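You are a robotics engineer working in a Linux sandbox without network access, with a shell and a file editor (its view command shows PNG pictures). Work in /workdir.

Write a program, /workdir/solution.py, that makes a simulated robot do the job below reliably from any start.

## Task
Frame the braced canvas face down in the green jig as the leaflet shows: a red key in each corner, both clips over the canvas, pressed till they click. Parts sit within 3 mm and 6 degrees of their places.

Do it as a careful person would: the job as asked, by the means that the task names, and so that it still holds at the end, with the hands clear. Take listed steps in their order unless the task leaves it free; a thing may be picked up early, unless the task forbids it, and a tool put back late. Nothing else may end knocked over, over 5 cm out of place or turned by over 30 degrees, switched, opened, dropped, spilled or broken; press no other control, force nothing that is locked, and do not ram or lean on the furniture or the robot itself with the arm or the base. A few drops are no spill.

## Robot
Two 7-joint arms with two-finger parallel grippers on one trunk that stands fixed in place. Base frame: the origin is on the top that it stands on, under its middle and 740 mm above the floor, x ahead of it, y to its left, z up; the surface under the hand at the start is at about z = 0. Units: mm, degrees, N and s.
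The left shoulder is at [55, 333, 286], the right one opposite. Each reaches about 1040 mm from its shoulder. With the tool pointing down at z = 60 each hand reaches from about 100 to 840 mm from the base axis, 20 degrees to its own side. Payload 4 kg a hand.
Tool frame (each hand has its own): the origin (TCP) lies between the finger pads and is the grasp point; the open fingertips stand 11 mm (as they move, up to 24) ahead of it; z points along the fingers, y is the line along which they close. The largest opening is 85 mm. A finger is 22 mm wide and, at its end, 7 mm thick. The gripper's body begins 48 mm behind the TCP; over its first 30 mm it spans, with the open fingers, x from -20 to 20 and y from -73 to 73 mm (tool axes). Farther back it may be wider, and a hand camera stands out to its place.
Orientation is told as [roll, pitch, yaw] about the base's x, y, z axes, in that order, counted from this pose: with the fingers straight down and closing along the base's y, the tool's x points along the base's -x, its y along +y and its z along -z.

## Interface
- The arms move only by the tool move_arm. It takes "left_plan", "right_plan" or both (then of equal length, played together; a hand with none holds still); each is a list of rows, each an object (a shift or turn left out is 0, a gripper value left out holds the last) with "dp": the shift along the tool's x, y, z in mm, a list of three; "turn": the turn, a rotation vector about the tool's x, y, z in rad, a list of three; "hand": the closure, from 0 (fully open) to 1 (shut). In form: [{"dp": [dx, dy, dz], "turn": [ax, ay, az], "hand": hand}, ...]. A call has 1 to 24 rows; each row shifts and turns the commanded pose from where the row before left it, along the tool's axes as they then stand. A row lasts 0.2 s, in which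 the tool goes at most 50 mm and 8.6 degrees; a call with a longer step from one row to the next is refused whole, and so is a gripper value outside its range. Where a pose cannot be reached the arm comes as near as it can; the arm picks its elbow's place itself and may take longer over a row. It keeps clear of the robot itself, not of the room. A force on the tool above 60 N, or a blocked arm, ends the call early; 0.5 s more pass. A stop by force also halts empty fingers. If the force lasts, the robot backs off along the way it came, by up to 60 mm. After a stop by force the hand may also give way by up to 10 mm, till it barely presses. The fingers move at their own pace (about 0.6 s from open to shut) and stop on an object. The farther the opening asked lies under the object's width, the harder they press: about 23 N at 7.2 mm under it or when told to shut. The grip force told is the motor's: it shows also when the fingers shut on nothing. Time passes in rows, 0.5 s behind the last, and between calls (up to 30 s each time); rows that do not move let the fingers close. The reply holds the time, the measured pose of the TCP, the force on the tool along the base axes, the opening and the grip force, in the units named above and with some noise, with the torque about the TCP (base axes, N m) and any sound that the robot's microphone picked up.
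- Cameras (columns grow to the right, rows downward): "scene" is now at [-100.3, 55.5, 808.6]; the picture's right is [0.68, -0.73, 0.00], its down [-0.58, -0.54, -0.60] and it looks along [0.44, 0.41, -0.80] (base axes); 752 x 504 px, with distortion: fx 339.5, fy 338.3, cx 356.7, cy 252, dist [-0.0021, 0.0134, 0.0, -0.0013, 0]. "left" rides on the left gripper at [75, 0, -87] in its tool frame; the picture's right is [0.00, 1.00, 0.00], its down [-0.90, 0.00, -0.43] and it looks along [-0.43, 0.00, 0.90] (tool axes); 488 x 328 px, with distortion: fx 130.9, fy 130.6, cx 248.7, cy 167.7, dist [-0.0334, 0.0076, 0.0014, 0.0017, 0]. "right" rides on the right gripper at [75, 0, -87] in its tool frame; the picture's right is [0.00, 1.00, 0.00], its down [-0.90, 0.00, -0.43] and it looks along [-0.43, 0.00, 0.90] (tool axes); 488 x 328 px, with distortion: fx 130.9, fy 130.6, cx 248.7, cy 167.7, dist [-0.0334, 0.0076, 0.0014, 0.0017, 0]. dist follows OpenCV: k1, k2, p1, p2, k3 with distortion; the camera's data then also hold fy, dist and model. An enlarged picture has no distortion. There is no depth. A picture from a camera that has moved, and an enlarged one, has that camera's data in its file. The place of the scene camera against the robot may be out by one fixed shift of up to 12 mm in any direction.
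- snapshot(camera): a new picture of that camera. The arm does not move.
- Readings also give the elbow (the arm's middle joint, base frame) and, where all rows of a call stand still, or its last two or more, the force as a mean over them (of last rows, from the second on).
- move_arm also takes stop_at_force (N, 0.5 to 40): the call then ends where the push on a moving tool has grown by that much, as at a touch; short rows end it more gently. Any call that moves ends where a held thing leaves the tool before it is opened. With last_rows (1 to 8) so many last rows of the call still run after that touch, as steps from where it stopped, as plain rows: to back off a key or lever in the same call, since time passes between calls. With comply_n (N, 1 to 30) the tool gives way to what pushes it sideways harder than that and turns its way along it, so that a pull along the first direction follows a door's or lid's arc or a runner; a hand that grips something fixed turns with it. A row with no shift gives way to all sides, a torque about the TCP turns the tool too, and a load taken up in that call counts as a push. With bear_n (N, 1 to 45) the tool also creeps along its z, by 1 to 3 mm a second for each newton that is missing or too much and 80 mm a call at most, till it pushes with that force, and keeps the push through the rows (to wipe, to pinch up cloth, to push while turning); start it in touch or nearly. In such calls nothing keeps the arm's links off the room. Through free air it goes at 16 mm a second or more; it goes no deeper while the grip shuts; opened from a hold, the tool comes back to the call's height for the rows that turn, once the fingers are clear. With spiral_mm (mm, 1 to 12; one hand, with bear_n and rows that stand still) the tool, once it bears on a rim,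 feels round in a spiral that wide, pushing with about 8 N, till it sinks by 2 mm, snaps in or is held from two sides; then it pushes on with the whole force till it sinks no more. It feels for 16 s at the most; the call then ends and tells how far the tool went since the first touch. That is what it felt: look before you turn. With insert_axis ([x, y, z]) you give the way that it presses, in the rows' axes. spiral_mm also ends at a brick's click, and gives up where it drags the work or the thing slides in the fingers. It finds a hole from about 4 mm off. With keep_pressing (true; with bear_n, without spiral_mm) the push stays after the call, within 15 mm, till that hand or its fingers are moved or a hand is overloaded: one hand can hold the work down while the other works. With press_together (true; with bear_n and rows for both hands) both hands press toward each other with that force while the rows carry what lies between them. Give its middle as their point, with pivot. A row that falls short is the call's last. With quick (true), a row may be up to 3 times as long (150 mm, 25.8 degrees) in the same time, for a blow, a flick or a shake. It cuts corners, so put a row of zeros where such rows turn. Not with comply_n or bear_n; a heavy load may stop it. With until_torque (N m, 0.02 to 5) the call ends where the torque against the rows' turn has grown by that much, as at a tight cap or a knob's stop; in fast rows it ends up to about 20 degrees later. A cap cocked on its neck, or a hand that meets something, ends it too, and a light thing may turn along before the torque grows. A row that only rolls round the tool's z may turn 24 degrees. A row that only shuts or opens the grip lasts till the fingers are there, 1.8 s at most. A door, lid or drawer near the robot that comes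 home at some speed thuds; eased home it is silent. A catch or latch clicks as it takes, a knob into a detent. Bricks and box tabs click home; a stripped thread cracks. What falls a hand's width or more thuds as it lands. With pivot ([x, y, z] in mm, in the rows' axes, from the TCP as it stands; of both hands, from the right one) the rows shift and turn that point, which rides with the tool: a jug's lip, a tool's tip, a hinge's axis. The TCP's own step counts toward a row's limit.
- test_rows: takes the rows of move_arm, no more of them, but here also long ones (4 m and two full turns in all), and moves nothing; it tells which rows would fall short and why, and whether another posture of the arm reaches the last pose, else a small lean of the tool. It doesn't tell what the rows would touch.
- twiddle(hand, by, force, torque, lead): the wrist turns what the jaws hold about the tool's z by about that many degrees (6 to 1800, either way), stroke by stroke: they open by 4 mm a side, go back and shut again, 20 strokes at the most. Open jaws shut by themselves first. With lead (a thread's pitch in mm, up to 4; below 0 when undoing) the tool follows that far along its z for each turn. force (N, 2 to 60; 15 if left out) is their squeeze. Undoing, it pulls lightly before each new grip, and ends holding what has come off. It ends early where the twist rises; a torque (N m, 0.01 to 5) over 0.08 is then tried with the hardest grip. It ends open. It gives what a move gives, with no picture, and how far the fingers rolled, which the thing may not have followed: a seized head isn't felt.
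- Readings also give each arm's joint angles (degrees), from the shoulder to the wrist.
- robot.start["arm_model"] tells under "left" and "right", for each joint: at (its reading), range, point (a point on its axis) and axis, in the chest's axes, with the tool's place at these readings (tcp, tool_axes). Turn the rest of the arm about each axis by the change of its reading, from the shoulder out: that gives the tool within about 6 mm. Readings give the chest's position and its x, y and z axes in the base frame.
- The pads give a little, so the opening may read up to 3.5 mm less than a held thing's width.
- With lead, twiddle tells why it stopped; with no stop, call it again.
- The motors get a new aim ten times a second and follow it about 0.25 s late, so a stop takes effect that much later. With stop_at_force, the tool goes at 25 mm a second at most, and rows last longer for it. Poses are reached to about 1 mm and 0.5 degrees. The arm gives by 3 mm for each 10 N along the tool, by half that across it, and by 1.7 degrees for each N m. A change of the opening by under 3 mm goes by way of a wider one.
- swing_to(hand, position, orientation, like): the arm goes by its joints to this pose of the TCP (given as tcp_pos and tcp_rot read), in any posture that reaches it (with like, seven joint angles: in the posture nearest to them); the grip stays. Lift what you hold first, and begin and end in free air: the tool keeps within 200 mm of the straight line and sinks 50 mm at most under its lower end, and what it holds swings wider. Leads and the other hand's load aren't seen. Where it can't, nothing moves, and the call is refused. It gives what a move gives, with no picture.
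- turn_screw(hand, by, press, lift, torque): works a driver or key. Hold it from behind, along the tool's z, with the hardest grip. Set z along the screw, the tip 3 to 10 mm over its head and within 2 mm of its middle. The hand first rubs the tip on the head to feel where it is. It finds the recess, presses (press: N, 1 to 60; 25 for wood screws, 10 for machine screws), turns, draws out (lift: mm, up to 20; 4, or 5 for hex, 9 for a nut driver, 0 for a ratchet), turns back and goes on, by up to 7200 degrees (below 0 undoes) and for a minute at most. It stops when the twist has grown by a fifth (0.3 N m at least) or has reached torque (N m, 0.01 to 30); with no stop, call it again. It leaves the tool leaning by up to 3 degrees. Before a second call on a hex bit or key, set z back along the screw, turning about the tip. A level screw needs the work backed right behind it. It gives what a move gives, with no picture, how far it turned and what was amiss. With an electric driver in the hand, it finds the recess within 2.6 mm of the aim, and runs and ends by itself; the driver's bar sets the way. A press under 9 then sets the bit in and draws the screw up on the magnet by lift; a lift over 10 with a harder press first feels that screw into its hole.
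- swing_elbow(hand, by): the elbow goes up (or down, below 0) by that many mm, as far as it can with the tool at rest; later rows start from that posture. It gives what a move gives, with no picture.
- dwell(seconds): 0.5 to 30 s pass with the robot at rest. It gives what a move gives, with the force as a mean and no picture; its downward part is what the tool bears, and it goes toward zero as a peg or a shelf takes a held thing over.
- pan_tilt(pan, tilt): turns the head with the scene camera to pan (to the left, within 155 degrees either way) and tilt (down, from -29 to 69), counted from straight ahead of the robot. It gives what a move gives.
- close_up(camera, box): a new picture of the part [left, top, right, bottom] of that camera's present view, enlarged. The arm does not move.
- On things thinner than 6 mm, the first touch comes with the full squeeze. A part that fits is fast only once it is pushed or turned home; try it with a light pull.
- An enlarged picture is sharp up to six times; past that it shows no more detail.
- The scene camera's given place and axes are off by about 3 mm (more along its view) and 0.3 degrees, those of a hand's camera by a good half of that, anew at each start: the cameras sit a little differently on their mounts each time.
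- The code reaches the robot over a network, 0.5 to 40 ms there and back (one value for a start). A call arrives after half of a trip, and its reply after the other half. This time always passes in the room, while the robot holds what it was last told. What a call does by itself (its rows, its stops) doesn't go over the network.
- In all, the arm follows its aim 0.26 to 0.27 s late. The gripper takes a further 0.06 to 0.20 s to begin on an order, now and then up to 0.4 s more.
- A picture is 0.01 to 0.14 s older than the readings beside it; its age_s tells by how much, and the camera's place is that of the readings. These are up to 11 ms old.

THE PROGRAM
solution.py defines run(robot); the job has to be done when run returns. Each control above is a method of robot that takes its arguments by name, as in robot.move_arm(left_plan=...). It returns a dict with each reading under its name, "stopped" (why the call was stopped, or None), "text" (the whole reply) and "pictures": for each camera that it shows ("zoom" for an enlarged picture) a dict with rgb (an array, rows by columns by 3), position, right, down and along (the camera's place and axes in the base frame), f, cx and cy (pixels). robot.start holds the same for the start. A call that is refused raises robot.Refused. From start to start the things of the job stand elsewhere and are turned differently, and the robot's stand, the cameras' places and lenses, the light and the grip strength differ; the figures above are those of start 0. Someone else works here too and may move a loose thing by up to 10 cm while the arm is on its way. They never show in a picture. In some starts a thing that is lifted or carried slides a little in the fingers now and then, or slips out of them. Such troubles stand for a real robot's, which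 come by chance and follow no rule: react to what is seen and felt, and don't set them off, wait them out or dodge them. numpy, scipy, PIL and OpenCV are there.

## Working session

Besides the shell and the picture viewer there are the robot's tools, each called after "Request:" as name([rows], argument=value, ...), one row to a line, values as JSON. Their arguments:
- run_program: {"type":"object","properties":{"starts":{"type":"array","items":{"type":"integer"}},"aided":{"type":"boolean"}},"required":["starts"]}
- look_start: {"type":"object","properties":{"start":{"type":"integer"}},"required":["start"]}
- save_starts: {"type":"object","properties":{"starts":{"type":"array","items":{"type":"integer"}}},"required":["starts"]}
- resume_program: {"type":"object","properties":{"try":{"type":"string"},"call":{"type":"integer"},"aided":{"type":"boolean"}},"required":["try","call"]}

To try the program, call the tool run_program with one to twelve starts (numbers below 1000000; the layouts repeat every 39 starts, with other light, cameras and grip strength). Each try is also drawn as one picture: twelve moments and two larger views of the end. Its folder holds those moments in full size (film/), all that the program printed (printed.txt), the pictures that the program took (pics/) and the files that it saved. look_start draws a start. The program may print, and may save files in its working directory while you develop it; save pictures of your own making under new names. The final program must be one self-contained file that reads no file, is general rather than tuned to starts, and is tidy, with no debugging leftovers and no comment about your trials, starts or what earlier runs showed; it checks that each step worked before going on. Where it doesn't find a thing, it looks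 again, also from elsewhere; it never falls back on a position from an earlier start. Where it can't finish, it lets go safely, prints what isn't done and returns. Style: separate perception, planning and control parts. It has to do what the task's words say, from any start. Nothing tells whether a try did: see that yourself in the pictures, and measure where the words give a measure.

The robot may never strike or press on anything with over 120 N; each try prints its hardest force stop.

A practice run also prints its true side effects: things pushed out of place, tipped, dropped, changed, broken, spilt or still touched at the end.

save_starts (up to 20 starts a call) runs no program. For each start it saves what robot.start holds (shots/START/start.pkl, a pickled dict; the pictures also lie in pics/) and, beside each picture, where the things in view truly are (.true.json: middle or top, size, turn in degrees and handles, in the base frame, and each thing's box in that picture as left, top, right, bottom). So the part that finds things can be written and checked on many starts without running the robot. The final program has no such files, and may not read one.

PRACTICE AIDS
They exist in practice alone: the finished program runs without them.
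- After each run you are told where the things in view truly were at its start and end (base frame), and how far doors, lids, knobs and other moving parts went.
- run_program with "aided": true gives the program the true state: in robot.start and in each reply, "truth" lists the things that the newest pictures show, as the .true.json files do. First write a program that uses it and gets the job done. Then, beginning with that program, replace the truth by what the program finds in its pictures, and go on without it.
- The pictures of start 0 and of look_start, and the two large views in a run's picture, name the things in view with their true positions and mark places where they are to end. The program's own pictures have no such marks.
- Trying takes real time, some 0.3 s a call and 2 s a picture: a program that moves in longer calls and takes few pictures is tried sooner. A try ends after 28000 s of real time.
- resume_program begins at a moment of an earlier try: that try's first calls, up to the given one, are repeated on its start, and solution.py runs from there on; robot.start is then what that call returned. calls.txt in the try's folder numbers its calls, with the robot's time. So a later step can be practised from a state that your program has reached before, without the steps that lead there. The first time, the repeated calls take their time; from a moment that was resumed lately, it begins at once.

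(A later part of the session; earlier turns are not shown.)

View /workdir/view/a.png

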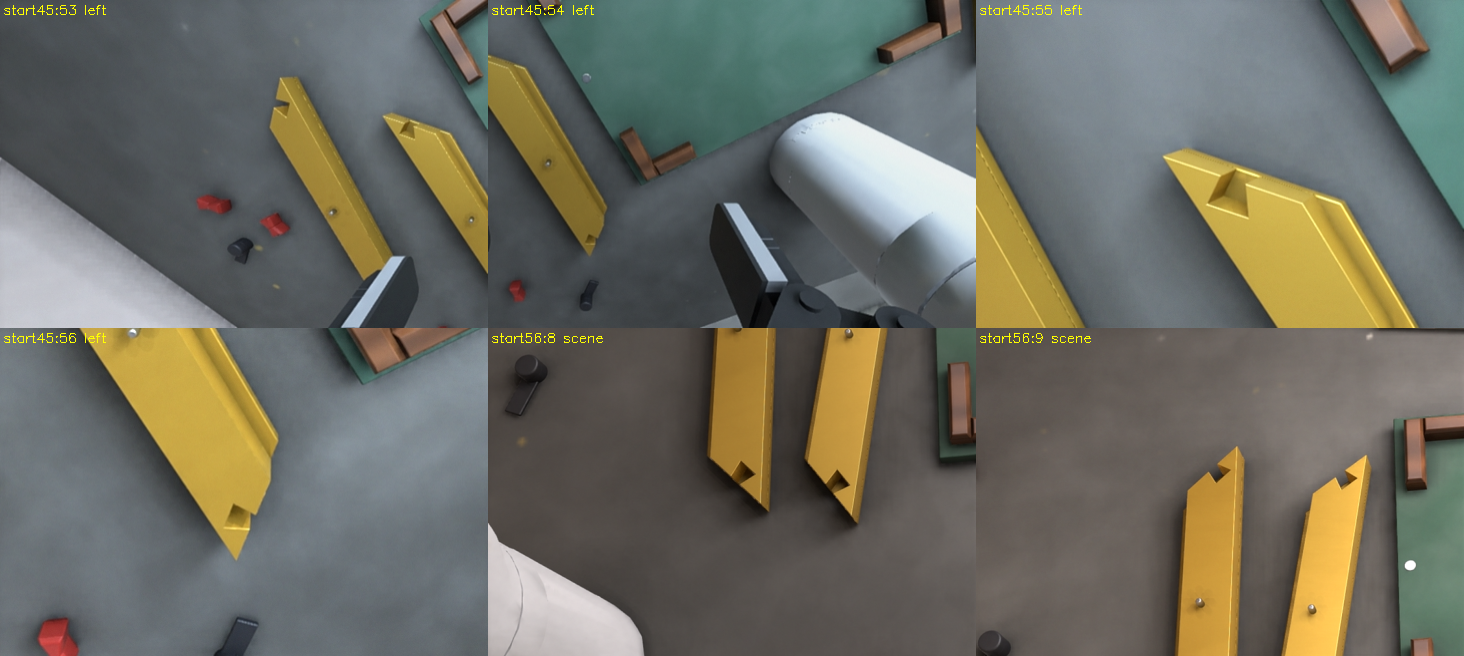

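```bash
cd /workdir && ls && wc -l src/*.py && cat tools/build.sh tools/debug.py tools/dev.py
```

```text
pics
runs
shots
solution.py
src
start0
tools
view
   230 src/00_head.py
   191 src/10_models.py
   290 src/20_fit.py
    84 src/30_search.py
   115 src/35_world.py
    92 src/40_recognition.py
   138 src/50_kinematics.py
   356 src/60_planning.py
   133 src/70_control.py
   111 src/75_eyes.py
   220 src/77_mover.py
   217 src/80_job.py
  2177 total
#!/bin/bash
# usage: build.sh [final | "python prelude"]
cd /workdir
if [ "$1" = final ]; then cat src/*.py > solution.py; else (cat src/*.py; echo "$1"; cat tools/debug.py) > solution.py; fi
python3 -c "import ast;ast.parse(open('solution.py').read())" && python3 -m pyflakes solution.py 2>/dev/null | head

# ---------------- development wrapper (never part of the final program) ----------------
import sys, pickle, time as _time, traceback
np.set_printoptions(suppress=True,precision=1,linewidth=200)
LOG=[]; _T0=_time.time(); _JOB=[None]; _TAG=['']
_OUT=open('trace.txt','w')
def _p(*a):
    print('[%4.0f|%3d]'%(_JOB[0].rig.reading['time'],_N[0]),*a,file=_OUT,flush=True)
    if a[0].startswith(('END','STOPPED','Setback','FOUND','Trace','Not')): print('[%4.0f|%3d]'%(_JOB[0].rig.reading['time'],_N[0]),*a)
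_print=print
_N=[0]
def _xy(P): return '(%.1f %.1f %.1f|%.1f)'%(P[0,3],P[1,3],P[2,3],yaw_of(P)/DEG)
def _d(P): return '(%.1f %.1f %.1f|%.1f %.1f %.1f)'%(*P[:3,3],*(turn_of(P)/DEG))
def _wrap(cls,name,after=None,before=None):
    f=getattr(cls,name) if cls else globals()[name]
    def g(*a,**k):
        s=before(*a,**k) if before else None
        r=f(*a,**k)
        if after: after(r,s,*a,**k)
        return r
    if cls: setattr(cls,name,g)
    else: globals()[name]=g
def _call(r,s,rig,control,**k):
    _N[0]+=1
    if r.get('stopped') and 'as much as was asked' not in r['stopped']: _p('STOPPED',control,r['stopped'])
    m=re.search(r'heard:.*',r.get('text',''))
    if m: _p('   ',m.group(0))
_wrap(Rig,'call',_call)
def _zoom(v,s,cam,*a,**k):
    occ=[('B',o.centres,np.array(o.radii)) if isinstance(o,Balls) else ('S',o.corners,o.planes) for o in v.occluders]
    arm=getattr(cam,'arm',None); v.idx=len(LOG)
    LOG.append(dict(png=cv2.imencode('.png',v.rgb)[1],f=v.focal,c=v.centre,pose=v.pose,occ=occ,cam=cam.name,n=_N[0],tool=arm.pose if arm else None,
        parts=[(p.kind,p.pose,p.place) for p in cam.world.parts],jig=cam.world.jig,leaflet=cam.world.leaflet,load=(arm.load.part.kind,arm.load.in_tool) if arm and arm.load else None))
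_wrap(Camera,'zoom',_zoom)
def _ix(views): return [v.idx for v in views] if len(views)<5 else '%d..%d'%(views[0].idx,views[-1].idx)
_wrap(None,'find_jig',lambda r,s,g,v:_p('jig score %.2f'%_last[0].score))
_wrap(None,'find_leaflet',lambda r,s,j,v:_p('leaflet score %.2f'%_last[0].score))
_wrap(Watcher,'survey_room',lambda r,s,w:_p('room',_xy(w.world.jig),'leaf',_xy(w.world.leaflet),w.world.left,w.world.back,w.world.front))
_wrap(None,'fit_mount',lambda r,s,sh,P,views,o:_p('mount',_d(r[0]),'score %.2f'%r[1].score,'jig',_xy(r[1].pose),_ix(views)))
_last=[None]
_wrap(None,'locate',lambda r,s,*a,**k:_last.__setitem__(0,r))
def _rec(r,s,kind,pose,views,*a,**k):
    if views:
        f=_last[0]; _p('  rec',kind,'OK' if r else 'NO',_xy(f.pose),'d',_xy(inverse(pose)@f.pose),' '.join('%.2f/%d'%(d.score,len(d.points)) for d in f.details(SHAPES[kind])),_ix(views))
_wrap(None,'recognise',_rec)
_wrap(None,'fit_in_hand',lambda r,s,load,tool,views:_p('  inhand %.2f/%d'%(r.score,len(r.points)),'in tool axes',_d(rigid(apply(inverse(tool),place_of(r.pose))-place_of(load.in_tool),turn_of(inverse(tool)@r.pose@inverse(load.in_tool)))),_ix(views)))
_wrap(Planner,'transfer',lambda r,s,pl,kind,st:_p('PLAN',kind,r and '%s %s -> %s %s lean %.0f gc %.1f open %.0f cost %.1f'%(r.side,_xy(r.part.pose),r.goal.place,_xy(r.goal.pose),np.degrees(np.arccos(-r.grasp.tool[2,2])),r.grasp.cost,r.grasp.opening,r.cost),'%.1fs'%(_time.process_time()-s)),lambda *a:_time.process_time())
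_wrap(Arm,'grip',lambda r,s,arm:arm.opening>3 and _p('  grip %.1f F %.0f'%(r,arm.read('grasp_force')),'err',place_of(arm.pose)-place_of(arm.aim)))
def _low(r,s,job,arm,pose,*a,**k): _p('  lower left %.1f'%r,'part-seat',_d(inverse(pose)@arm.pose@arm.load.in_tool),'F',np.array(arm.read('contact_force')))
_wrap(Job,'lower',_low)
_wrap(Arm,'trim',lambda r,s,arm,pose:_p('  trim',_d(inverse(pose)@arm.pose)))
_wrap(Job,'press_key',lambda r,s,job,arm,key:_p('  press',r,'z %.1f'%arm.pose[2,3],'F',np.array(arm.read('contact_force'))))
def _frame(r,s,w,*a,**k): _p('  frame',' '.join(_xy(inverse(w.world.nominal(p.kind,p.place))@p.pose) for p in w.world.fitted('long moulding','short moulding')),_ix(r))
_wrap(Watcher,'measure_frame',_frame)
_wrap(Job,'check',lambda r,s,job,arm,part:_p('FITTED',part.kind,part.place,_xy(inverse(job.world.nominal(part.kind,part.place))@part.pose)))
_wrap(Watcher,'find_missing',lambda r,s,w,*a:(_p('FOUND',len(w.world.parts),'right',w.world.right),_SURVEY.append(dict(jig=w.world.jig,leaflet=w.world.leaflet,b=(w.world.left,w.world.back,w.world.front,w.world.right),parts=[(p.kind,p.pose) for p in w.world.parts]))))
_SURVEY=[]
_wrap(Mover,'go_to_see',lambda r,s,m,pt,d:_p('see',pt.mean(0),len(pt),r and r.side))
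_wrap(Space,'route',lambda r,s,*a,**k:(r is None or len(r)>2 or _time.process_time()-s>2) and _p('  route',r and len(r),'%.1fs'%(_time.process_time()-s)),lambda *a,**k:_time.process_time())
_wrap(Job,'recover',None,lambda job:_p('  recover',repr(sys.exc_info()[1])))
class _Stop(Exception): pass
_STOP=globals().get('STOP_AFTER')
def run(robot):
    job=_JOB[0]=Job(robot)
    if _STOP=='survey':
        def fetch(kind): raise _Stop()
        job.fetch=fetch
    try: job.run()
    except _Stop: pass
    except Exception: _p(traceback.format_exc()[-900:].join(['Trace ','']))
    _p('END real %.0f cpu %.0f pics %d'%(_time.time()-_T0,_time.process_time(),len(LOG)))
    pickle.dump(dict(log=LOG,survey=_SURVEY,final=[(p.kind,p.pose,p.place) for p in job.world.parts],jig=job.world.jig),open('log.pkl','wb'))
import glob, pickle, json, time, sys
for f in sorted(glob.glob('/workdir/src/*.py')):
    exec(compile(open(f).read(), f, 'exec'))
np.set_printoptions(suppress=True,precision=2,linewidth=200)
def overlay(view, items, sc=2, gain=1.0):
    im=np.clip(view.rgb[:,:,::-1]*gain,0,255).astype(np.uint8)
    im=cv2.resize(im,None,fx=sc,fy=sc,interpolation=cv2.INTER_CUBIC)
    for shape,pose in items:
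        e=EdgePoints(shape,pose,view,spacing=5)
        for p in e.pixels: cv2.circle(im,tuple(np.round((p+0.5)*sc-0.5).astype(int).tolist()),0 if sc<2 else 1,(255,255,0),-1)
    return im
def sheet(ims,cols,name='view/a.png'):
    h=max(i.shape[0] for i in ims); w=max(i.shape[1] for i in ims)
    ims=[cv2.copyMakeBorder(i,0,h-i.shape[0],0,w-i.shape[1],cv2.BORDER_CONSTANT) for i in ims]
    while len(ims)%cols: ims.append(ims[0]*0)
    cv2.imwrite('/workdir/'+name,np.vstack([np.hstack(ims[i:i+cols]) for i in range(0,len(ims),cols)]))
def tool_of(e):
    T=np.eye(4); T[:3,:3]=e['R']; T[:3,3]=e['p']; return T
KIND={'long frame moulding':'long moulding','short frame moulding':'short moulding','butterfly key':'key','braced canvas':'canvas','canvas clip':'clip'}
def truth_pose(t):
    k=KIND[t['name']]; P=flat(t['centre'][0],t['centre'][1],0,t['yaw']*DEG)
    return P@flat(0,{'long moulding':-3.5,'short moulding':-3.5,'clip':-11.5}.get(k,0))
def truths(layout):
    out=[]
    for f in sorted(glob.glob('/workdir/shots/%d/pics/*.true.json'%layout)):
        for t in json.load(open(f))['things']:
            if t['name'] in KIND:
                P=truth_pose(t)
                if not any(k==KIND[t['name']] and norm(P[:3,3]-Q[:3,3])<5 for k,Q in out): out.append((KIND[t['name']],P))
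    return out
def tiles(start):
    d=pickle.load(open('/workdir/runs/014_start%d/tiles.pkl'%start,'rb'))
    vs=[View(dict(rgb=e['rgb'],f=e['f'][0],fy=e['f'][1],cx=e['c'][0]+.5,cy=e['c'][1]+.5),e['pose'],[Balls(*e['occ'])]) for e in d['log']]
    return d,vs
def true_world(k):
    s=pickle.load(open('/workdir/shots/%d/start.pkl'%k,'rb')); JJ=pickle.load(open('/workdir/tools/jigs.pkl','rb'))
    w=World(); w.jig=JJ[k]; w.left,w.back,w.front=-600,445,-375
    C={a:Chain(s['arm_model'][a],s['chest position']) for a in ('left','right')}
    q={a:np.radians(s[a+'_joint angles']) for a in C}
    p=s['pictures']['scene']; v=View(p,camera_pose(p),[Balls.joined([C[a].body(q[a]) for a in C])])
    w.leaflet=locate(STANDING_LEAFLET,w.jig@flat(0,190),[v],160,20*DEG).pose
    w.parts=[Part(kk,P) for kk,P in truths(k)]
    return w,C,q
def load_log(run):
    return pickle.load(open(glob.glob('/workdir/runs/%s/log.pkl'%run)[0],'rb'))
def view_of(e):
    occ=[Balls(a,b) if t=='B' else Solid(a,b) for t,a,b in e['occ']]
    return View(dict(rgb=cv2.imdecode(e['png'],1),f=e['f'][0],fy=e['f'][1],cx=e['c'][0]+.5,cy=e['c'][1]+.5),e['pose'],occ)
def bright(rgb):
    g=200/max(np.percentile(rgb,97),1); return np.clip(rgb[:,:,::-1]*max(g,1),0,255).astype(np.uint8).copy()
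```

```bash
cd /workdir && cat src/00_head.py src/10_models.py src/20_fit.py
```

```text
"""Frames the braced canvas in the green jig, in the order of the leaflet.

Layout of this file: geometry, part models, perception, planning, control, the job.
Lengths are in mm and angles in radians; a pose is a 4 x 4 matrix.
"""
import itertools
import re
from dataclasses import dataclass
from functools import cached_property, lru_cache

import cv2
import numpy as np
from scipy import fft, ndimage
from scipy.sparse.csgraph import dijkstra
from scipy.spatial import ConvexHull
from scipy.spatial.distance import cdist
from scipy.spatial.transform import Rotation

DEG = np.pi / 180
UP = np.array([0.0, 0.0, 1.0])


class Trouble(Exception):
    """A step did not work out; the message tells why."""


# ======================================================================================
# Geometry
# ======================================================================================

def rigid(shift=(0, 0, 0), turn=(0, 0, 0)):
    """The pose with this shift and this rotation vector."""
    pose = np.eye(4)
    pose[:3, :3] = Rotation.from_rotvec(turn).as_matrix()
    pose[:3, 3] = shift
    return pose


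def flat(x, y, z=0.0, yaw=0.0):
    """A level pose."""
    return rigid((x, y, z), (0, 0, yaw))


def shifted(pose, by):
    """The pose moved along the base axes."""
    return rigid(by) @ pose


def inverse(pose):
    return np.linalg.inv(pose)


def apply(pose, points):
    return np.asarray(points, float) @ pose[:3, :3].T + pose[:3, 3]


def place_of(pose):
    return pose[:3, 3]


def yaw_of(pose):
    return np.arctan2(pose[1, 0], pose[0, 0])


def turn_of(pose):
    return Rotation.from_matrix(pose[:3, :3]).as_rotvec()


def levelled(pose, z):
    return flat(pose[0, 3], pose[1, 3], z, yaw_of(pose))


def gap_between(a, b):
    """Distance and angle between two poses."""
    return norm(place_of(a) - place_of(b)), norm(turn_of(inverse(a) @ b))


def norm(vectors):
    return np.linalg.norm(vectors, axis=-1)


def unit(vectors):
    return vectors / np.maximum(norm(vectors), 1e-9)[..., None]


def wrap(angle):
    return (angle + np.pi) % (2 * np.pi) - np.pi


def at_height(outline, z):
    return np.c_[outline, np.full(len(outline), float(z))]


def rectangle(x0, x1, y0, y1):
    x0, x1 = sorted((x0, x1))
    y0, y1 = sorted((y0, y1))
    return np.array([(x0, y0), (x1, y0), (x1, y1), (x0, y1)], float)


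def circle(radius, x=0.0, y=0.0, corners=24):
    angles = np.arange(corners) * 2 * np.pi / corners
    return np.c_[x + radius * np.cos(angles), y + radius * np.sin(angles)]


def inset(outline, by):
    """An anticlockwise outline with each side moved inward."""
    along = unit(np.roll(outline, -1, 0) - outline)
    inward = np.c_[-along[:, 1], along[:, 0]]
    before = np.roll(inward, 1, 0)
    return outline + by * (inward + before) / (1 + (inward * before).sum(1))[:, None]


def prism(outline, z0, z1):
    return np.vstack([at_height(outline, z0), at_height(outline, z1)])


class Solid:
    """A convex body, kept as the planes that bound it."""

    def __init__(self, corners, planes=None):
        self.corners = np.asarray(corners, float)
        if planes is None:
            planes = np.unique(ConvexHull(self.corners).equations.round(5), axis=0)
        self.planes = planes

    def moved(self, pose):
        return Solid(apply(pose, self.corners), self.planes @ inverse(pose))

    def grown(self, by):
        return Solid(self.corners, self.planes - [0, 0, 0, by])

    def points(self, spacing):
        """Points on the lines between the corners."""
        points = np.vstack([np.linspace(a, b, int(norm(b - a) / spacing) + 2)
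                            for a, b in itertools.combinations(self.corners, 2)])
        _, kept = np.unique(np.round(points / spacing), axis=0, return_index=True)
        return np.vstack([self.corners, points[kept]])

    def distance(self, points):
        """A lower bound of the distance to the points; below 0 inside."""
        return (points @ self.planes[:, :3].T + self.planes[:, 3]).max(-1)

    def hides(self, points, eye):
        """Whether the body stands between each point and the eye."""
        start = points @ self.planes[:, :3].T + self.planes[:, 3]
        rate = (self.planes[:, :3] @ eye + self.planes[:, 3]) - start
        rate = np.where(np.abs(rate) < 1e-9, 1e-9, rate)
        crossing = -start / rate
        enter = np.where(rate < 0, crossing, 0).max(1)
        leave = np.where(rate > 0, crossing, 1).min(1)
        return np.maximum(enter, 0) < np.minimum(leave, 1)


class Balls:
    """A body made of balls."""

    def __init__(self, centres, radii):
        self.centres = np.asarray(centres, float)
        self.radii = np.broadcast_to(radii, len(self.centres))

    @classmethod
    def along(cls, start, end, radius):
        count = int(2 * norm(np.subtract(end, start)) / radius) + 2
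        return cls(np.linspace(start, end, count), radius)

    @classmethod
    def joined(cls, bodies):
        return cls(np.vstack([body.centres for body in bodies]), np.hstack([body.radii for body in bodies]))

    def distance(self, points):
        return (cdist(points.reshape(-1, 3), self.centres) - self.radii).min(1).reshape(points.shape[:-1])

    def hides(self, points, eye):
        rays, centres = points - eye, self.centres - eye
        length = norm(rays)[:, None]
        ahead = (rays / length) @ centres.T
        nearest = ahead.clip(0, length)
        return np.any((centres ** 2).sum(1) - 2 * nearest * ahead + nearest ** 2 < self.radii ** 2, 1)


class Shape:
    """What a camera sees of a thing (edges) and what it takes up (solids)."""

    def __init__(self, cue, period=2 * np.pi):
        self.cue = cue                      # the colour measure in which its edges show
        self.period = period                # the turn about z after which it looks the same
        self.details = []                   # (point, radius): the places worth a close look
        self.plan = []                      # (outline, height): what it is sought by from above
        self.edges = np.zeros((0, 4, 3))    # two ends and the normals of the two faces
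        self.sharp = np.zeros(0, bool)      # shows also where it is no part of the silhouette
        self.solids = []

    def add_edges(self, a, b, normal_a, normal_b, sharp):
        rows = np.stack(np.broadcast_arrays(a, b, normal_a, normal_b), 1)
        self.edges = np.concatenate([self.edges, rows])
        self.sharp = np.r_[self.sharp, np.full(len(rows), sharp)]

    def add_mark(self, outline, z, closed=True):
        """An outline on a face that looks up."""
        ring = at_height(outline, z)
        ends = (ring, np.roll(ring, -1, 0)) if closed else (ring[:-1], ring[1:])
        self.add_edges(*ends, UP, UP, True)

    def add_tower(self, levels, sharp=(), convex=True):
        """A body through (outline, height) levels, from the bottom up."""
        rings = [at_height(outline, z) for outline, z in levels]
        sides = [unit(np.cross(np.roll(low, -1, 0) - low, high - low))
                 for low, high in zip(rings, rings[1:])]
        faces = [-UP] + sides + [UP]
        for i, ring in enumerate(rings):
            self.add_edges(ring, np.roll(ring, -1, 0), faces[i], faces[i + 1], i in sharp)
        for low, high, side in zip(rings, rings[1:], sides):
            self.add_edges(low, high, np.roll(side, 1, 0), side, False)
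        if convex:
            self.solids.append(Solid(np.vstack(rings)))

    @cached_property
    def radius(self):
        return norm(self.corners_at(np.eye(4))[:, :2]).max()

    @cached_property
    def skin(self):
        """Points all over the shape, no more than a few mm apart."""
        return np.vstack([solid.points(self.radius / 10 + 2) for solid in self.solids])

    def solids_at(self, pose):
        return [solid.moved(pose) for solid in self.solids]

    def corners_at(self, pose):
        return apply(pose, np.vstack([solid.corners for solid in self.solids]))


# ======================================================================================
# Part models. Each part's origin is on its underside, with z up as it lies in the frame.
# ======================================================================================

BOARD_HALF = (147.4, 121.5)     # the jig's board; x runs along the long mouldings
BOARD_TOP = 12.0
NEST_HALF = (124.9, 99.7)       # the inner faces of its corner blocks
BLOCK_WIDTH, BLOCK_REACH, BLOCK_HEIGHT = 14.0, 40.0, 12.7
BLOCK_BEVEL = (2.0, 3.6)        # inward, downward
SCREW_X, SCREW_RADIUS = 139.0, 4.0

FRAME_HALF = (123.9, 98.5)      # half the lengths of the long and the short mouldings
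MOULDING_WIDTH, MOULDING_HEIGHT = 34.0, 22.0
FRAME_TOP = BOARD_TOP + MOULDING_HEIGHT
LIP_WIDTH, LIP_HEIGHT = 7.0, 6.5
POCKET_ALONG = 24.0             # from the tip of a mitre to the middle of its pocket
POCKET = (11.2, 7.0, 4.0)       # reach from the mitre, half width there, half width at the mitre
POCKET_DEPTH = 15.5
PIN_Y, PIN_RADIUS, PIN_HEIGHT = 3.0, 2.5, 7.0

KEY = (11.0, 6.4, 3.5)          # half length, half width at the ends, half width at the waist
KEY_HEIGHT = 15.0
KEY_FOOT, KEY_HEAD = (1.5, 2.6), (1.0, 2.7)     # bevels: inward, along the height

CANVAS_HALF, CANVAS_HEIGHT = (88.9, 63.5), 14.8
CANVAS_BAR, BRACE_WIDTH, CLOTH = 20.0, 17.8, 1.0

CLIP_RADIUS, CLIP_HEIGHT = 8.0, 16.0
TONGUE = (31.0, 6.0, 2.3)       # reach along y, half width, thickness

LEAFLET = (210.0, 145.0, 265.0, 193.0)      # half width, lean of the top edge, height, depth

QUADRANTS = ((1, 1), (-1, 1), (-1, -1), (1, -1))


def jig_shape():
    shape = Shape("green", np.pi)
    (bx, by), (nx, ny) = BOARD_HALF, NEST_HALF
    board = rectangle(-bx, bx, -by, by)
    shape.add_tower([(board, 0), (board, BOARD_TOP)])
    shape.plan = [(board, BOARD_TOP)]
    shape.details = [((sx * nx, sy * ny, BOARD_TOP), 48) for sx, sy in QUADRANTS]
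    top = BOARD_TOP + BLOCK_HEIGHT
    for sx, sy in QUADRANTS:
        across = rectangle(sx * nx, sx * (nx + BLOCK_WIDTH),
                           sy * (ny - BLOCK_REACH), sy * (ny + BLOCK_WIDTH))
        along = rectangle(sx * (nx - BLOCK_REACH), sx * nx, sy * ny, sy * (ny + BLOCK_WIDTH))
        for block in (across, along):
            shape.add_tower([(block, BOARD_TOP), (block, top - BLOCK_BEVEL[1]),
                             (inset(block, BLOCK_BEVEL[0]), top)])
    for x in (-SCREW_X, SCREW_X):
        shape.add_mark(circle(SCREW_RADIUS, x, corners=16), BOARD_TOP + 0.3)
    return shape


def mitred(half_length, width):
    """Outline of a moulding whose outer face is at y = -MOULDING_WIDTH / 2."""
    y = -MOULDING_WIDTH / 2
    return np.array([(-half_length, y), (half_length, y),
                     (half_length - width, y + width), (width - half_length, y + width)])


def moulding_shape(half_length, with_pin):
    shape = Shape("any")
    body = mitred(half_length, MOULDING_WIDTH)
    foot = mitred(half_length, MOULDING_WIDTH + LIP_WIDTH)
    reach, wide, narrow = POCKET
    along, inward = np.array([-1, 1]) / 2 ** 0.5, np.array([-1, -1]) / 2 ** 0.5
    pocket = np.array([body[1] + (POCKET_ALONG + a) * along + b * inward
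                       for a, b in ((-narrow, 0), (-wide, reach), (wide, reach), (narrow, 0))])
    end = np.vstack([body[1], pocket, body[2]])
    top = np.vstack([end, end[::-1] * [-1, 1]])
    shape.add_mark(top, MOULDING_HEIGHT)
    shape.plan = [(top, MOULDING_HEIGHT)]
    shape.details = [((s * (half_length - 24), 0, MOULDING_HEIGHT), 38) for s in (-1, 1)]
    shape.solids += [Solid(prism(body, 0, MOULDING_HEIGHT)), Solid(prism(foot, 0, LIP_HEIGHT))]
    if with_pin:
        pin = circle(PIN_RADIUS, 0, PIN_Y, corners=8)
        shape.solids.append(Solid(prism(pin, MOULDING_HEIGHT, MOULDING_HEIGHT + PIN_HEIGHT)))
    return shape


def key_shape():
    shape = Shape("red", np.pi)
    a, b, c = KEY
    bow = np.array([(a, -b), (a, b), (0, c), (-a, b), (-a, -b), (0, -c)])
    levels = [(inset(bow, KEY_FOOT[0]), 0), (bow, KEY_FOOT[1]),
              (bow, KEY_HEIGHT - KEY_HEAD[1]), (inset(bow, KEY_HEAD[0]), KEY_HEIGHT)]
    shape.add_tower(levels, convex=False)
    shape.plan = [(bow, KEY_HEIGHT / 2)]
    shape.details = [((0, 0, KEY_HEIGHT), 26)]
    for wing in ([0, 1, 2, 5], [2, 3, 4, 5]):
        shape.solids.append(Solid(np.vstack([at_height(o[wing], z) for o, z in levels])))
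    return shape


def canvas_shape():
    shape = Shape("any", np.pi)
    (cx, cy), bar, brace = CANVAS_HALF, CANVAS_BAR, BRACE_WIDTH / 2
    outer, inner = rectangle(-cx, cx, -cy, cy), rectangle(bar - cx, cx - bar, bar - cy, cy - bar)
    shape.plan = [(outline, CANVAS_HEIGHT) for outline in
                  (outer, inner, rectangle(-brace, brace, bar - cy, cy - bar))]
    shape.details = [((sx * (cx - bar), sy * (cy - bar), CANVAS_HEIGHT), 45) for sx, sy in QUADRANTS]
    shape.add_mark(outer, CANVAS_HEIGHT)
    shape.add_mark(inner, CANVAS_HEIGHT)
    shape.solids.append(Solid(prism(outer, 0, CLOTH)))
    shape.solids.append(Solid(prism(rectangle(-brace, brace, -cy, cy), 0, CANVAS_HEIGHT)))
    for s in (-1, 1):
        shape.add_mark(np.array([(s * brace, bar - cy), (s * brace, cy - bar)]), CANVAS_HEIGHT, False)
        for outline in (rectangle(s * cx, s * (cx - bar), -cy, cy),
                        rectangle(-cx, cx, s * cy, s * (cy - bar))):
            shape.solids.append(Solid(prism(outline, 0, CANVAS_HEIGHT)))
    return shape


def clip_shape():
    shape = Shape("dark")
    knob = circle(CLIP_RADIUS, corners=32)
    shape.add_tower([(knob, 0), (knob, CLIP_HEIGHT - 0.7), (inset(knob, 0.7), CLIP_HEIGHT)], sharp=(2,))
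    reach, half, thickness = TONGUE
    tongue = rectangle(-half, half, 4, reach)
    shape.add_tower([(tongue, 0), (tongue, thickness)])
    shape.plan = [(knob, CLIP_HEIGHT), (rectangle(-half, half, CLIP_RADIUS, reach), thickness)]
    shape.details = [((0, 10, 5), 32)]
    return shape


def leaflet_shape():
    """A board that leans back, away from its foot edge along x, with a prop behind it."""
    shape = Shape("any")
    half, lean, height, depth = LEAFLET
    face = np.array([(-half, 0, 0), (half, 0, 0), (half, lean, height), (-half, lean, height)])
    normal = unit(np.array([0, -height, lean]))
    shape.add_edges(face, np.roll(face, -1, 0), normal, normal, True)
    shape.solids.append(Solid(np.vstack([face, (-half, depth, 0), (half, depth, 0)])))
    return shape


JIG, STANDING_LEAFLET = jig_shape(), leaflet_shape()
SHAPES = {"long moulding": moulding_shape(FRAME_HALF[0], True),
          "short moulding": moulding_shape(FRAME_HALF[1], False),
          "canvas": canvas_shape(), "key": key_shape(), "clip": clip_shape()}


def frame_places():
    """For each kind of part, in the order of the leaflet, its places in the jig."""
    x, y = np.subtract(FRAME_HALF, MOULDING_WIDTH / 2)
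    key_x, key_y = np.subtract(FRAME_HALF, POCKET_ALONG / 2 ** 0.5)
    long_ones = [flat(0, -y, BOARD_TOP), flat(0, y, BOARD_TOP, np.pi)]
    return {"long moulding": long_ones,
            "short moulding": [flat(s * x, 0, BOARD_TOP, s * np.pi / 2) for s in (-1, 1)],
< truncated lines 384-399 >
...they ride on a parallel linkage."""
    return np.sqrt(57.15 ** 2 - (opening / 2 - 4.9) ** 2) - 32.9


@lru_cache(maxsize=None)
def gripper_solids(opening):
    """The body, the palm, and each finger's pad, back and links."""
    tip, inner = fingertip(opening), opening / 2
    solids = [Solid(prism(rectangle(-38, 38, -43, 43), -142, -62)),
              Solid(prism(rectangle(-20, 20, -30, 30), -62, -48))]
    for s in (-1, 1):
        def slice_at(z, half, y0, y1):
            return at_height(rectangle(-half, half, s * y0, s * y1), z)
        root = tip - PAD_LENGTH
        solids += [
            Solid(np.vstack([slice_at(z, PAD_HALF_WIDTH, inner, inner + PAD_THICKNESS)
                             for z in (root, tip)])),
            Solid(np.vstack([slice_at(z, 8, inner + 2, inner + 15) for z in (root, tip - 7)])),
            Solid(np.vstack([slice_at(root + 4, 19, inner, inner + 18),
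                             slice_at(root - 18, 19, max(inner - 18, 0), inner + 34),
                             slice_at(-62, 19, 0, 66 + opening / 12),
                             slice_at(-85, 19, 0, 66 + opening / 12)]))]
    return solids


# ======================================================================================
# Perception, part 1: pictures, and fitting a thing's edges to them
# ======================================================================================

ALL_MOVES = np.eye(6)                   # twists: shifts along and turns about x, y, z
LEVEL_MOVES = ALL_MOVES[[0, 1, 5]]      # those of a thing that lies on a surface


def camera_pose(picture):
    """The pose whose columns are the picture's right, down and along."""
    axes = np.column_stack([picture["right"], picture["down"], picture["along"]])
    return rigid(picture["position"], Rotation.from_matrix(axes).as_rotvec())


class View:
    """A picture, the pose it was taken from, and the bodies that stood in the way."""

    def __init__(self, picture, pose, occluders=()):
        self.rgb = np.asarray(picture["rgb"])
        self.size = np.array(self.rgb.shape[1::-1])
        self.focal = np.array([picture["f"], picture.get("fy", picture["f"])])
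        self.centre = np.array([picture["cx"], picture["cy"]]) - 0.5
        self.pose = pose
        self.occluders = list(occluders)
        self._images = {}

    @property
    def eye(self):
        return place_of(self.pose)

    def project(self, points):
        """Pixels of the points; far outside the picture for those behind the camera."""
        local = (np.asarray(points, float) - self.eye) @ self.pose[:3, :3]
        depth = local[..., 2:]
        return np.where(depth > 5, local[..., :2] / np.maximum(depth, 5), 9.0).clip(-9, 9) * self.focal + self.centre

    def contains(self, pixels, border=0):
        return np.all((pixels >= border) & (pixels <= self.size - 1 - border), -1)

    def unhidden(self, points, others=(), among=None):
        seen = np.ones(len(points), bool) if among is None else among
        for body in itertools.chain(self.occluders, others):
            if not seen.any():
                break
            seen[seen] = ~body.hides(points[seen], self.eye)
        return seen

    def sees(self, points, border=0, others=()):
        return self.unhidden(points, others, self.contains(self.project(points), border))

    def pixels_per_mm(self, points):
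        return self.focal[0] / np.maximum((points - self.eye) @ self.pose[:3, 2], 20)

    def colours(self, points):
        return sample(self.rgb.astype(np.float32), self.project(points))

    def cue(self, name):
        if name not in self._images:
            self._images[name] = colour_cue(self.rgb, name)
        return self._images[name]

    def edge_field(self, name, blur):
        key = name, round(blur, 1)
        if key not in self._images:
            self._images[key] = edge_field(self.cue(name), key[1])
        return self._images[key]


def sample(image, pixels):
    """Bilinear values of an image at an array of (column, row)."""
    grid = np.asarray(pixels, np.float32).reshape(len(pixels), -1, 2)
    values = cv2.remap(image, grid[..., 0], grid[..., 1], cv2.INTER_LINEAR, borderMode=cv2.BORDER_REPLICATE)
    return values.reshape(pixels.shape[:-1] + (-1,))


def colour_cue(rgb, name):
    """Channels, free of the overall brightness, in which a kind of edge stands out."""
    image = cv2.GaussianBlur(rgb.astype(np.float32), (0, 0), 0.6)
    r, g, b = np.moveaxis(image, -1, 0)
    grey = (r + g + b) / 3
    level = cv2.GaussianBlur(grey, (0, 0), 6) + 12
    if name == "red":
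        channels = [np.maximum(r - 1.25 * g - 4, 0) / level]
    elif name == "green":
        channels = [2.5 * (g - r) / level]
    elif name == "dark":
        channels = [np.log(grey + 8), 3 * cv2.GaussianBlur(np.log((b + 8) / (r + 8)), (0, 0), 1)]
    else:
        channels = [grey / level, 0.7 * (r - b) / level]
    return np.stack(channels, -1)


def edge_field(cue, blur, valid=np.s_[:]):
    """At each pixel, the direction across an edge (doubled angle) times its strength from 0 to 1."""
    gx, gy = (cv2.Sobel(cue, cv2.CV_32F, *order, scale=1 / 8).reshape(cue.shape) for order in ((1, 0), (0, 1)))
    tensor = np.stack([(gx * gx - gy * gy).sum(-1), 2 * (gx * gy).sum(-1), (gx * gx + gy * gy).sum(-1)], -1)
    tensor = cv2.GaussianBlur(tensor, (0, 0), 0.8)
    energy = tensor[..., 2]
    grain = max(6 * float(np.median(energy[valid].ravel()[::7])), 0.012 ** 2)
    scale = energy + grain + 0.5 * cv2.GaussianBlur(energy, (0, 0), 4)
    return cv2.GaussianBlur(tensor[..., :2] / scale[..., None], (0, 0), blur) * float(np.sqrt(1 + blur * blur / 2))


class EdgePoints:
    """Points along those edges of a shape that one view shows."""

    def __init__(self, shape, pose, view, others=(), spacing=6.0):
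        a, b, normal_a, normal_b = np.moveaxis(shape.edges, 1, 0)
        to_eye = apply(inverse(pose), view.eye) - (a + b) / 2
        front_a, front_b = (normal_a * to_eye).sum(1) > 0, (normal_b * to_eye).sum(1) > 0
        shown = (front_a != front_b) | (shape.sharp & front_a & front_b)
        a, b = a[shown], b[shown]
        pixels = norm(b - a) * view.focal[0] / norm(to_eye[shown])
        counts = np.clip(np.round(pixels / spacing), 1, 150).astype(int)
        edge = np.repeat(np.arange(len(a)), counts)
        share = (np.arange(len(edge)) - (np.cumsum(counts) - counts)[edge] + 0.5) / counts[edge]
        points = apply(pose, a[edge] + share[:, None] * (b - a)[edge])
        along = view.project(points + 0.1 * unit(b - a)[edge] @ pose[:3, :3].T) - view.project(points)
        own = [solid.grown(-0.15) for solid in shape.solids_at(pose)]
        keep = view.sees(points, 4, itertools.chain(own, others))
        keep &= norm(along) > 0.03 * view.pixels_per_mm(points)
        self.view, self.points = view, points[keep]
        self.pixels = view.project(self.points)
        self.along = unit(along[keep])
        self.across = self.along[:, ::-1] * [-1, 1]

    def __len__(self):
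        return len(self.points)

    def flow(self, twists, pivot):
        """Pixel motion (point, twist, 2) for each unit twist about the pivot."""
        step = 1e-3 * (twists[:, :3] + np.cross(twists[:, 3:], self.points[:, None] - pivot))
        return (self.view.project(self.points[:, None] + step) - self.pixels[:, None]) * 1e3

    def rates(self, twists, pivot):
        """The part of that motion which goes across the edges."""
        return np.einsum("ntk,nk->nt", self.flow(twists, pivot), self.across)

    def match(self, cue, reach):
        """Offset across each edge, in pixels, to the best step near it, and how clear that is."""
        offsets = np.arange(-reach - 2, reach + 2.01, 0.5)
        lines = self.pixels[:, None] + offsets[:, None] * self.across[:, None]
        profile = sum(sample(self.view.cue(cue), lines + t * self.along[:, None]) for t in range(-2, 3)) / 5
        energy = (np.gradient(profile, 0.5, axis=1) ** 2).sum(-1)
        strength = np.sqrt(ndimage.gaussian_filter1d(energy, 2.0 if cue == "dark" else 1.0, axis=1))
        is_peak = strength >= ndimage.maximum_filter1d(strength, 3, axis=1)
        is_peak[:, :2] = is_peak[:, -2:] = False
        best = np.argmax(strength * is_peak * np.exp(-0.5 * (offsets / reach) ** 2), 1).clip(1, len(offsets) - 2)
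        rows = np.arange(len(best))
        before, peak, after = (strength[rows, best + i] for i in (-1, 0, 1))
        offset = offsets[best] + 0.25 * (before - after) / np.minimum(before - 2 * peak + after, -1e-9)
        clarity = is_peak[rows, best] * peak ** 2 / (peak ** 2 + 0.015 ** 2)
        return np.where(clarity > 0, offset, 0), clarity

    def doubled_angle(self):
        nx, ny = self.across.T
        return np.c_[nx * nx - ny * ny, 2 * nx * ny]

    def agreement(self, cue):
        """For each point: near 1 if the picture has an edge that runs the same way there, about 0 if not."""
        return (sample(self.view.edge_field(cue, 1.0), self.pixels[:, None])[:, 0] * self.doubled_angle()).sum(1)


def edges_in(views, shape, pose, others=()):
    return [sight for sight in (EdgePoints(shape, pose, view, others) for view in views) if len(sight)]


@dataclass
class Fit:
    """A thing's pose, its edge points that were in sight, and how well the pictures agree with each."""
    pose: np.ndarray
    points: np.ndarray
    found: np.ndarray

    @classmethod
    def judged(cls, shape, pose, views, others=()):
        sights = edges_in(views, shape, pose, others)
        return cls(pose, np.vstack([np.zeros((0, 3))] + [sight.points for sight in sights]),
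                   np.hstack([[]] + [sight.agreement(shape.cue) for sight in sights]))

    @property
    def score(self):
        return self.found.sum() / (len(self.found) + 3)

    def details(self, shape):
        """The fits of the shape's details, each by itself."""
        near = [norm(self.points - apply(self.pose, point)) < radius for point, radius in shape.details]
        return [Fit(self.pose, self.points[chosen], self.found[chosen]) for chosen in near]


def twisted(pose, twist, pivot):
    return rigid(pivot + twist[:3], twist[3:]) @ shifted(pose, -pivot)


def in_axes(frame, twists):
    """Twists given in the axes of a frame, in base axes."""
    return (twists.reshape(-1, 3) @ frame[:3, :3].T).reshape(-1, 6)


def vote(shape, pose, views, reach, turns, others=(), steps=8, twists=LEVEL_MOVES):
    """The pose whose edges the views bear out best, over a grid of two shifts and the turns."""
    step = reach / steps
    axis = np.arange(-steps, steps + 1) * step
    shifts = np.stack(np.meshgrid(axis, axis), -1).reshape(-1, 2).astype(np.float32)
    best = (-np.inf, pose)
    for turn in turns:
        turned = twisted(pose, turn * twists[2], place_of(pose))
        total, count = np.zeros(len(shifts)), 8
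        for view in views:
            blur = float(np.clip(0.5 * step * view.pixels_per_mm(place_of(pose)), 1, 12))
            found = EdgePoints(shape, turned, view, others, spacing=max(5, 2 * blur))
            if len(found):
                moved = found.pixels[:, None] + shifts @ found.flow(twists[:2], place_of(pose))
                values = sample(view.edge_field(shape.cue, blur), moved) * view.contains(moved)[..., None]
                total += np.einsum("nsk,nk->s", values, found.doubled_angle())
                count += len(found)
        i = np.argmax(total - 1e-6 * norm(shifts))
        if total[i] / count - 1e-6 * abs(turn) > best[0]:
            best = (total[i] / count - 1e-6 * abs(turn), shifted(turned, shifts[i] @ twists[:2, :3]))
    return best[1]


def robust_step(rates, offset, clarity, width, slack, moved):
    """The step that best explains the edges' offsets; `slack` is how far each unknown may be out."""
    step = np.zeros(len(slack))
    for _ in range(5):
        weight = clarity / (1 + ((offset - rates @ step) / (0.4 * width)) ** 2) ** 2 / 4
        normal = rates.T @ (weight[:, None] * rates) + np.diag(1 / slack ** 2)
        step = np.linalg.solve(normal, rates.T @ (weight * offset) - moved / slack ** 2)
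    return step


def refine(shape, pose, views, others=(), twists=LEVEL_MOVES, slack=(5.0, 5.0, 0.1), reach=6.0):
    """Moves the pose by the twists till its edges lie on those in the views."""
    pivot, moved = place_of(pose), np.zeros(len(twists))
    for width in (reach, 0.6 * reach, max(0.35 * reach, 2.0), 2.0, 2.0):
        sights = edges_in(views, shape, pose, others)
        if not sights:
            break
        offset, clarity = np.hstack([sight.match(shape.cue, width) for sight in sights])
        rates = np.vstack([sight.rates(twists, pivot) for sight in sights])
        step = robust_step(rates, offset, clarity, width, np.array(slack), moved)
        moved += step
        pose = twisted(pose, step @ twists, pivot)
    return Fit.judged(shape, pose, views, others)


def align(shape, pose, views, reach, turn, others=(), twists=LEVEL_MOVES):
    """Votes from coarse to fine within `reach` and `turn` of the pose."""
    scale = max(view.pixels_per_mm(place_of(pose)) for view in views)
    while True:
        step = max(reach / 8, 1.5 / scale)
        count = int(np.ceil(turn * shape.radius / (2 * step)))
        pose = vote(shape, pose, views, reach, np.linspace(-turn, turn, 2 * count + 1), others,
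                    max(1, round(reach / step)), twists)
        if step * scale < 3.5:
            return pose
        reach, turn = 2.5 * step, min(turn, 4 * step / shape.radius)


def locate(shape, pose, views, reach, turn, others=()):
    """Where a thing lies that is within `reach` and `turn` about z of the pose."""
    return refine(shape, align(shape, pose, views, reach, turn, others), views, others)


def fit_mount(shape, pose, views, others=()):
    """How a hand camera sits on its mount, from its views of a level thing at several turns of the hand.

    Gives the correction of the camera's pose, which the views have then taken on, and the thing's fit.
    """
    slack = np.r_[8, 8, 0.1, np.full(3, 2.0), np.full(3, 0.4 * DEG)]
    correction, moved = np.eye(4), np.zeros(9)
    for width in (14, 10, 7, 5, 3, 2, 2, 2):
        sights = edges_in(views, shape, pose, others)
        if not sights:
            break
        offset, clarity = np.hstack([sight.match(shape.cue, width) for sight in sights])
        rates = np.vstack([np.c_[sight.rates(LEVEL_MOVES, place_of(pose)),
                                 -sight.rates(in_axes(sight.view.pose, ALL_MOVES), sight.view.eye)]
                           for sight in sights])
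        step = robust_step(rates, offset, clarity, width, slack, moved)
        moved += step
        pose = twisted(pose, step[:3] @ LEVEL_MOVES, place_of(pose))
        change = rigid(step[3:6], step[6:])
        correction = correction @ change
        for view in views:
            view.pose = view.pose @ change
    return correction, Fit.judged(shape, pose, views, others)
```

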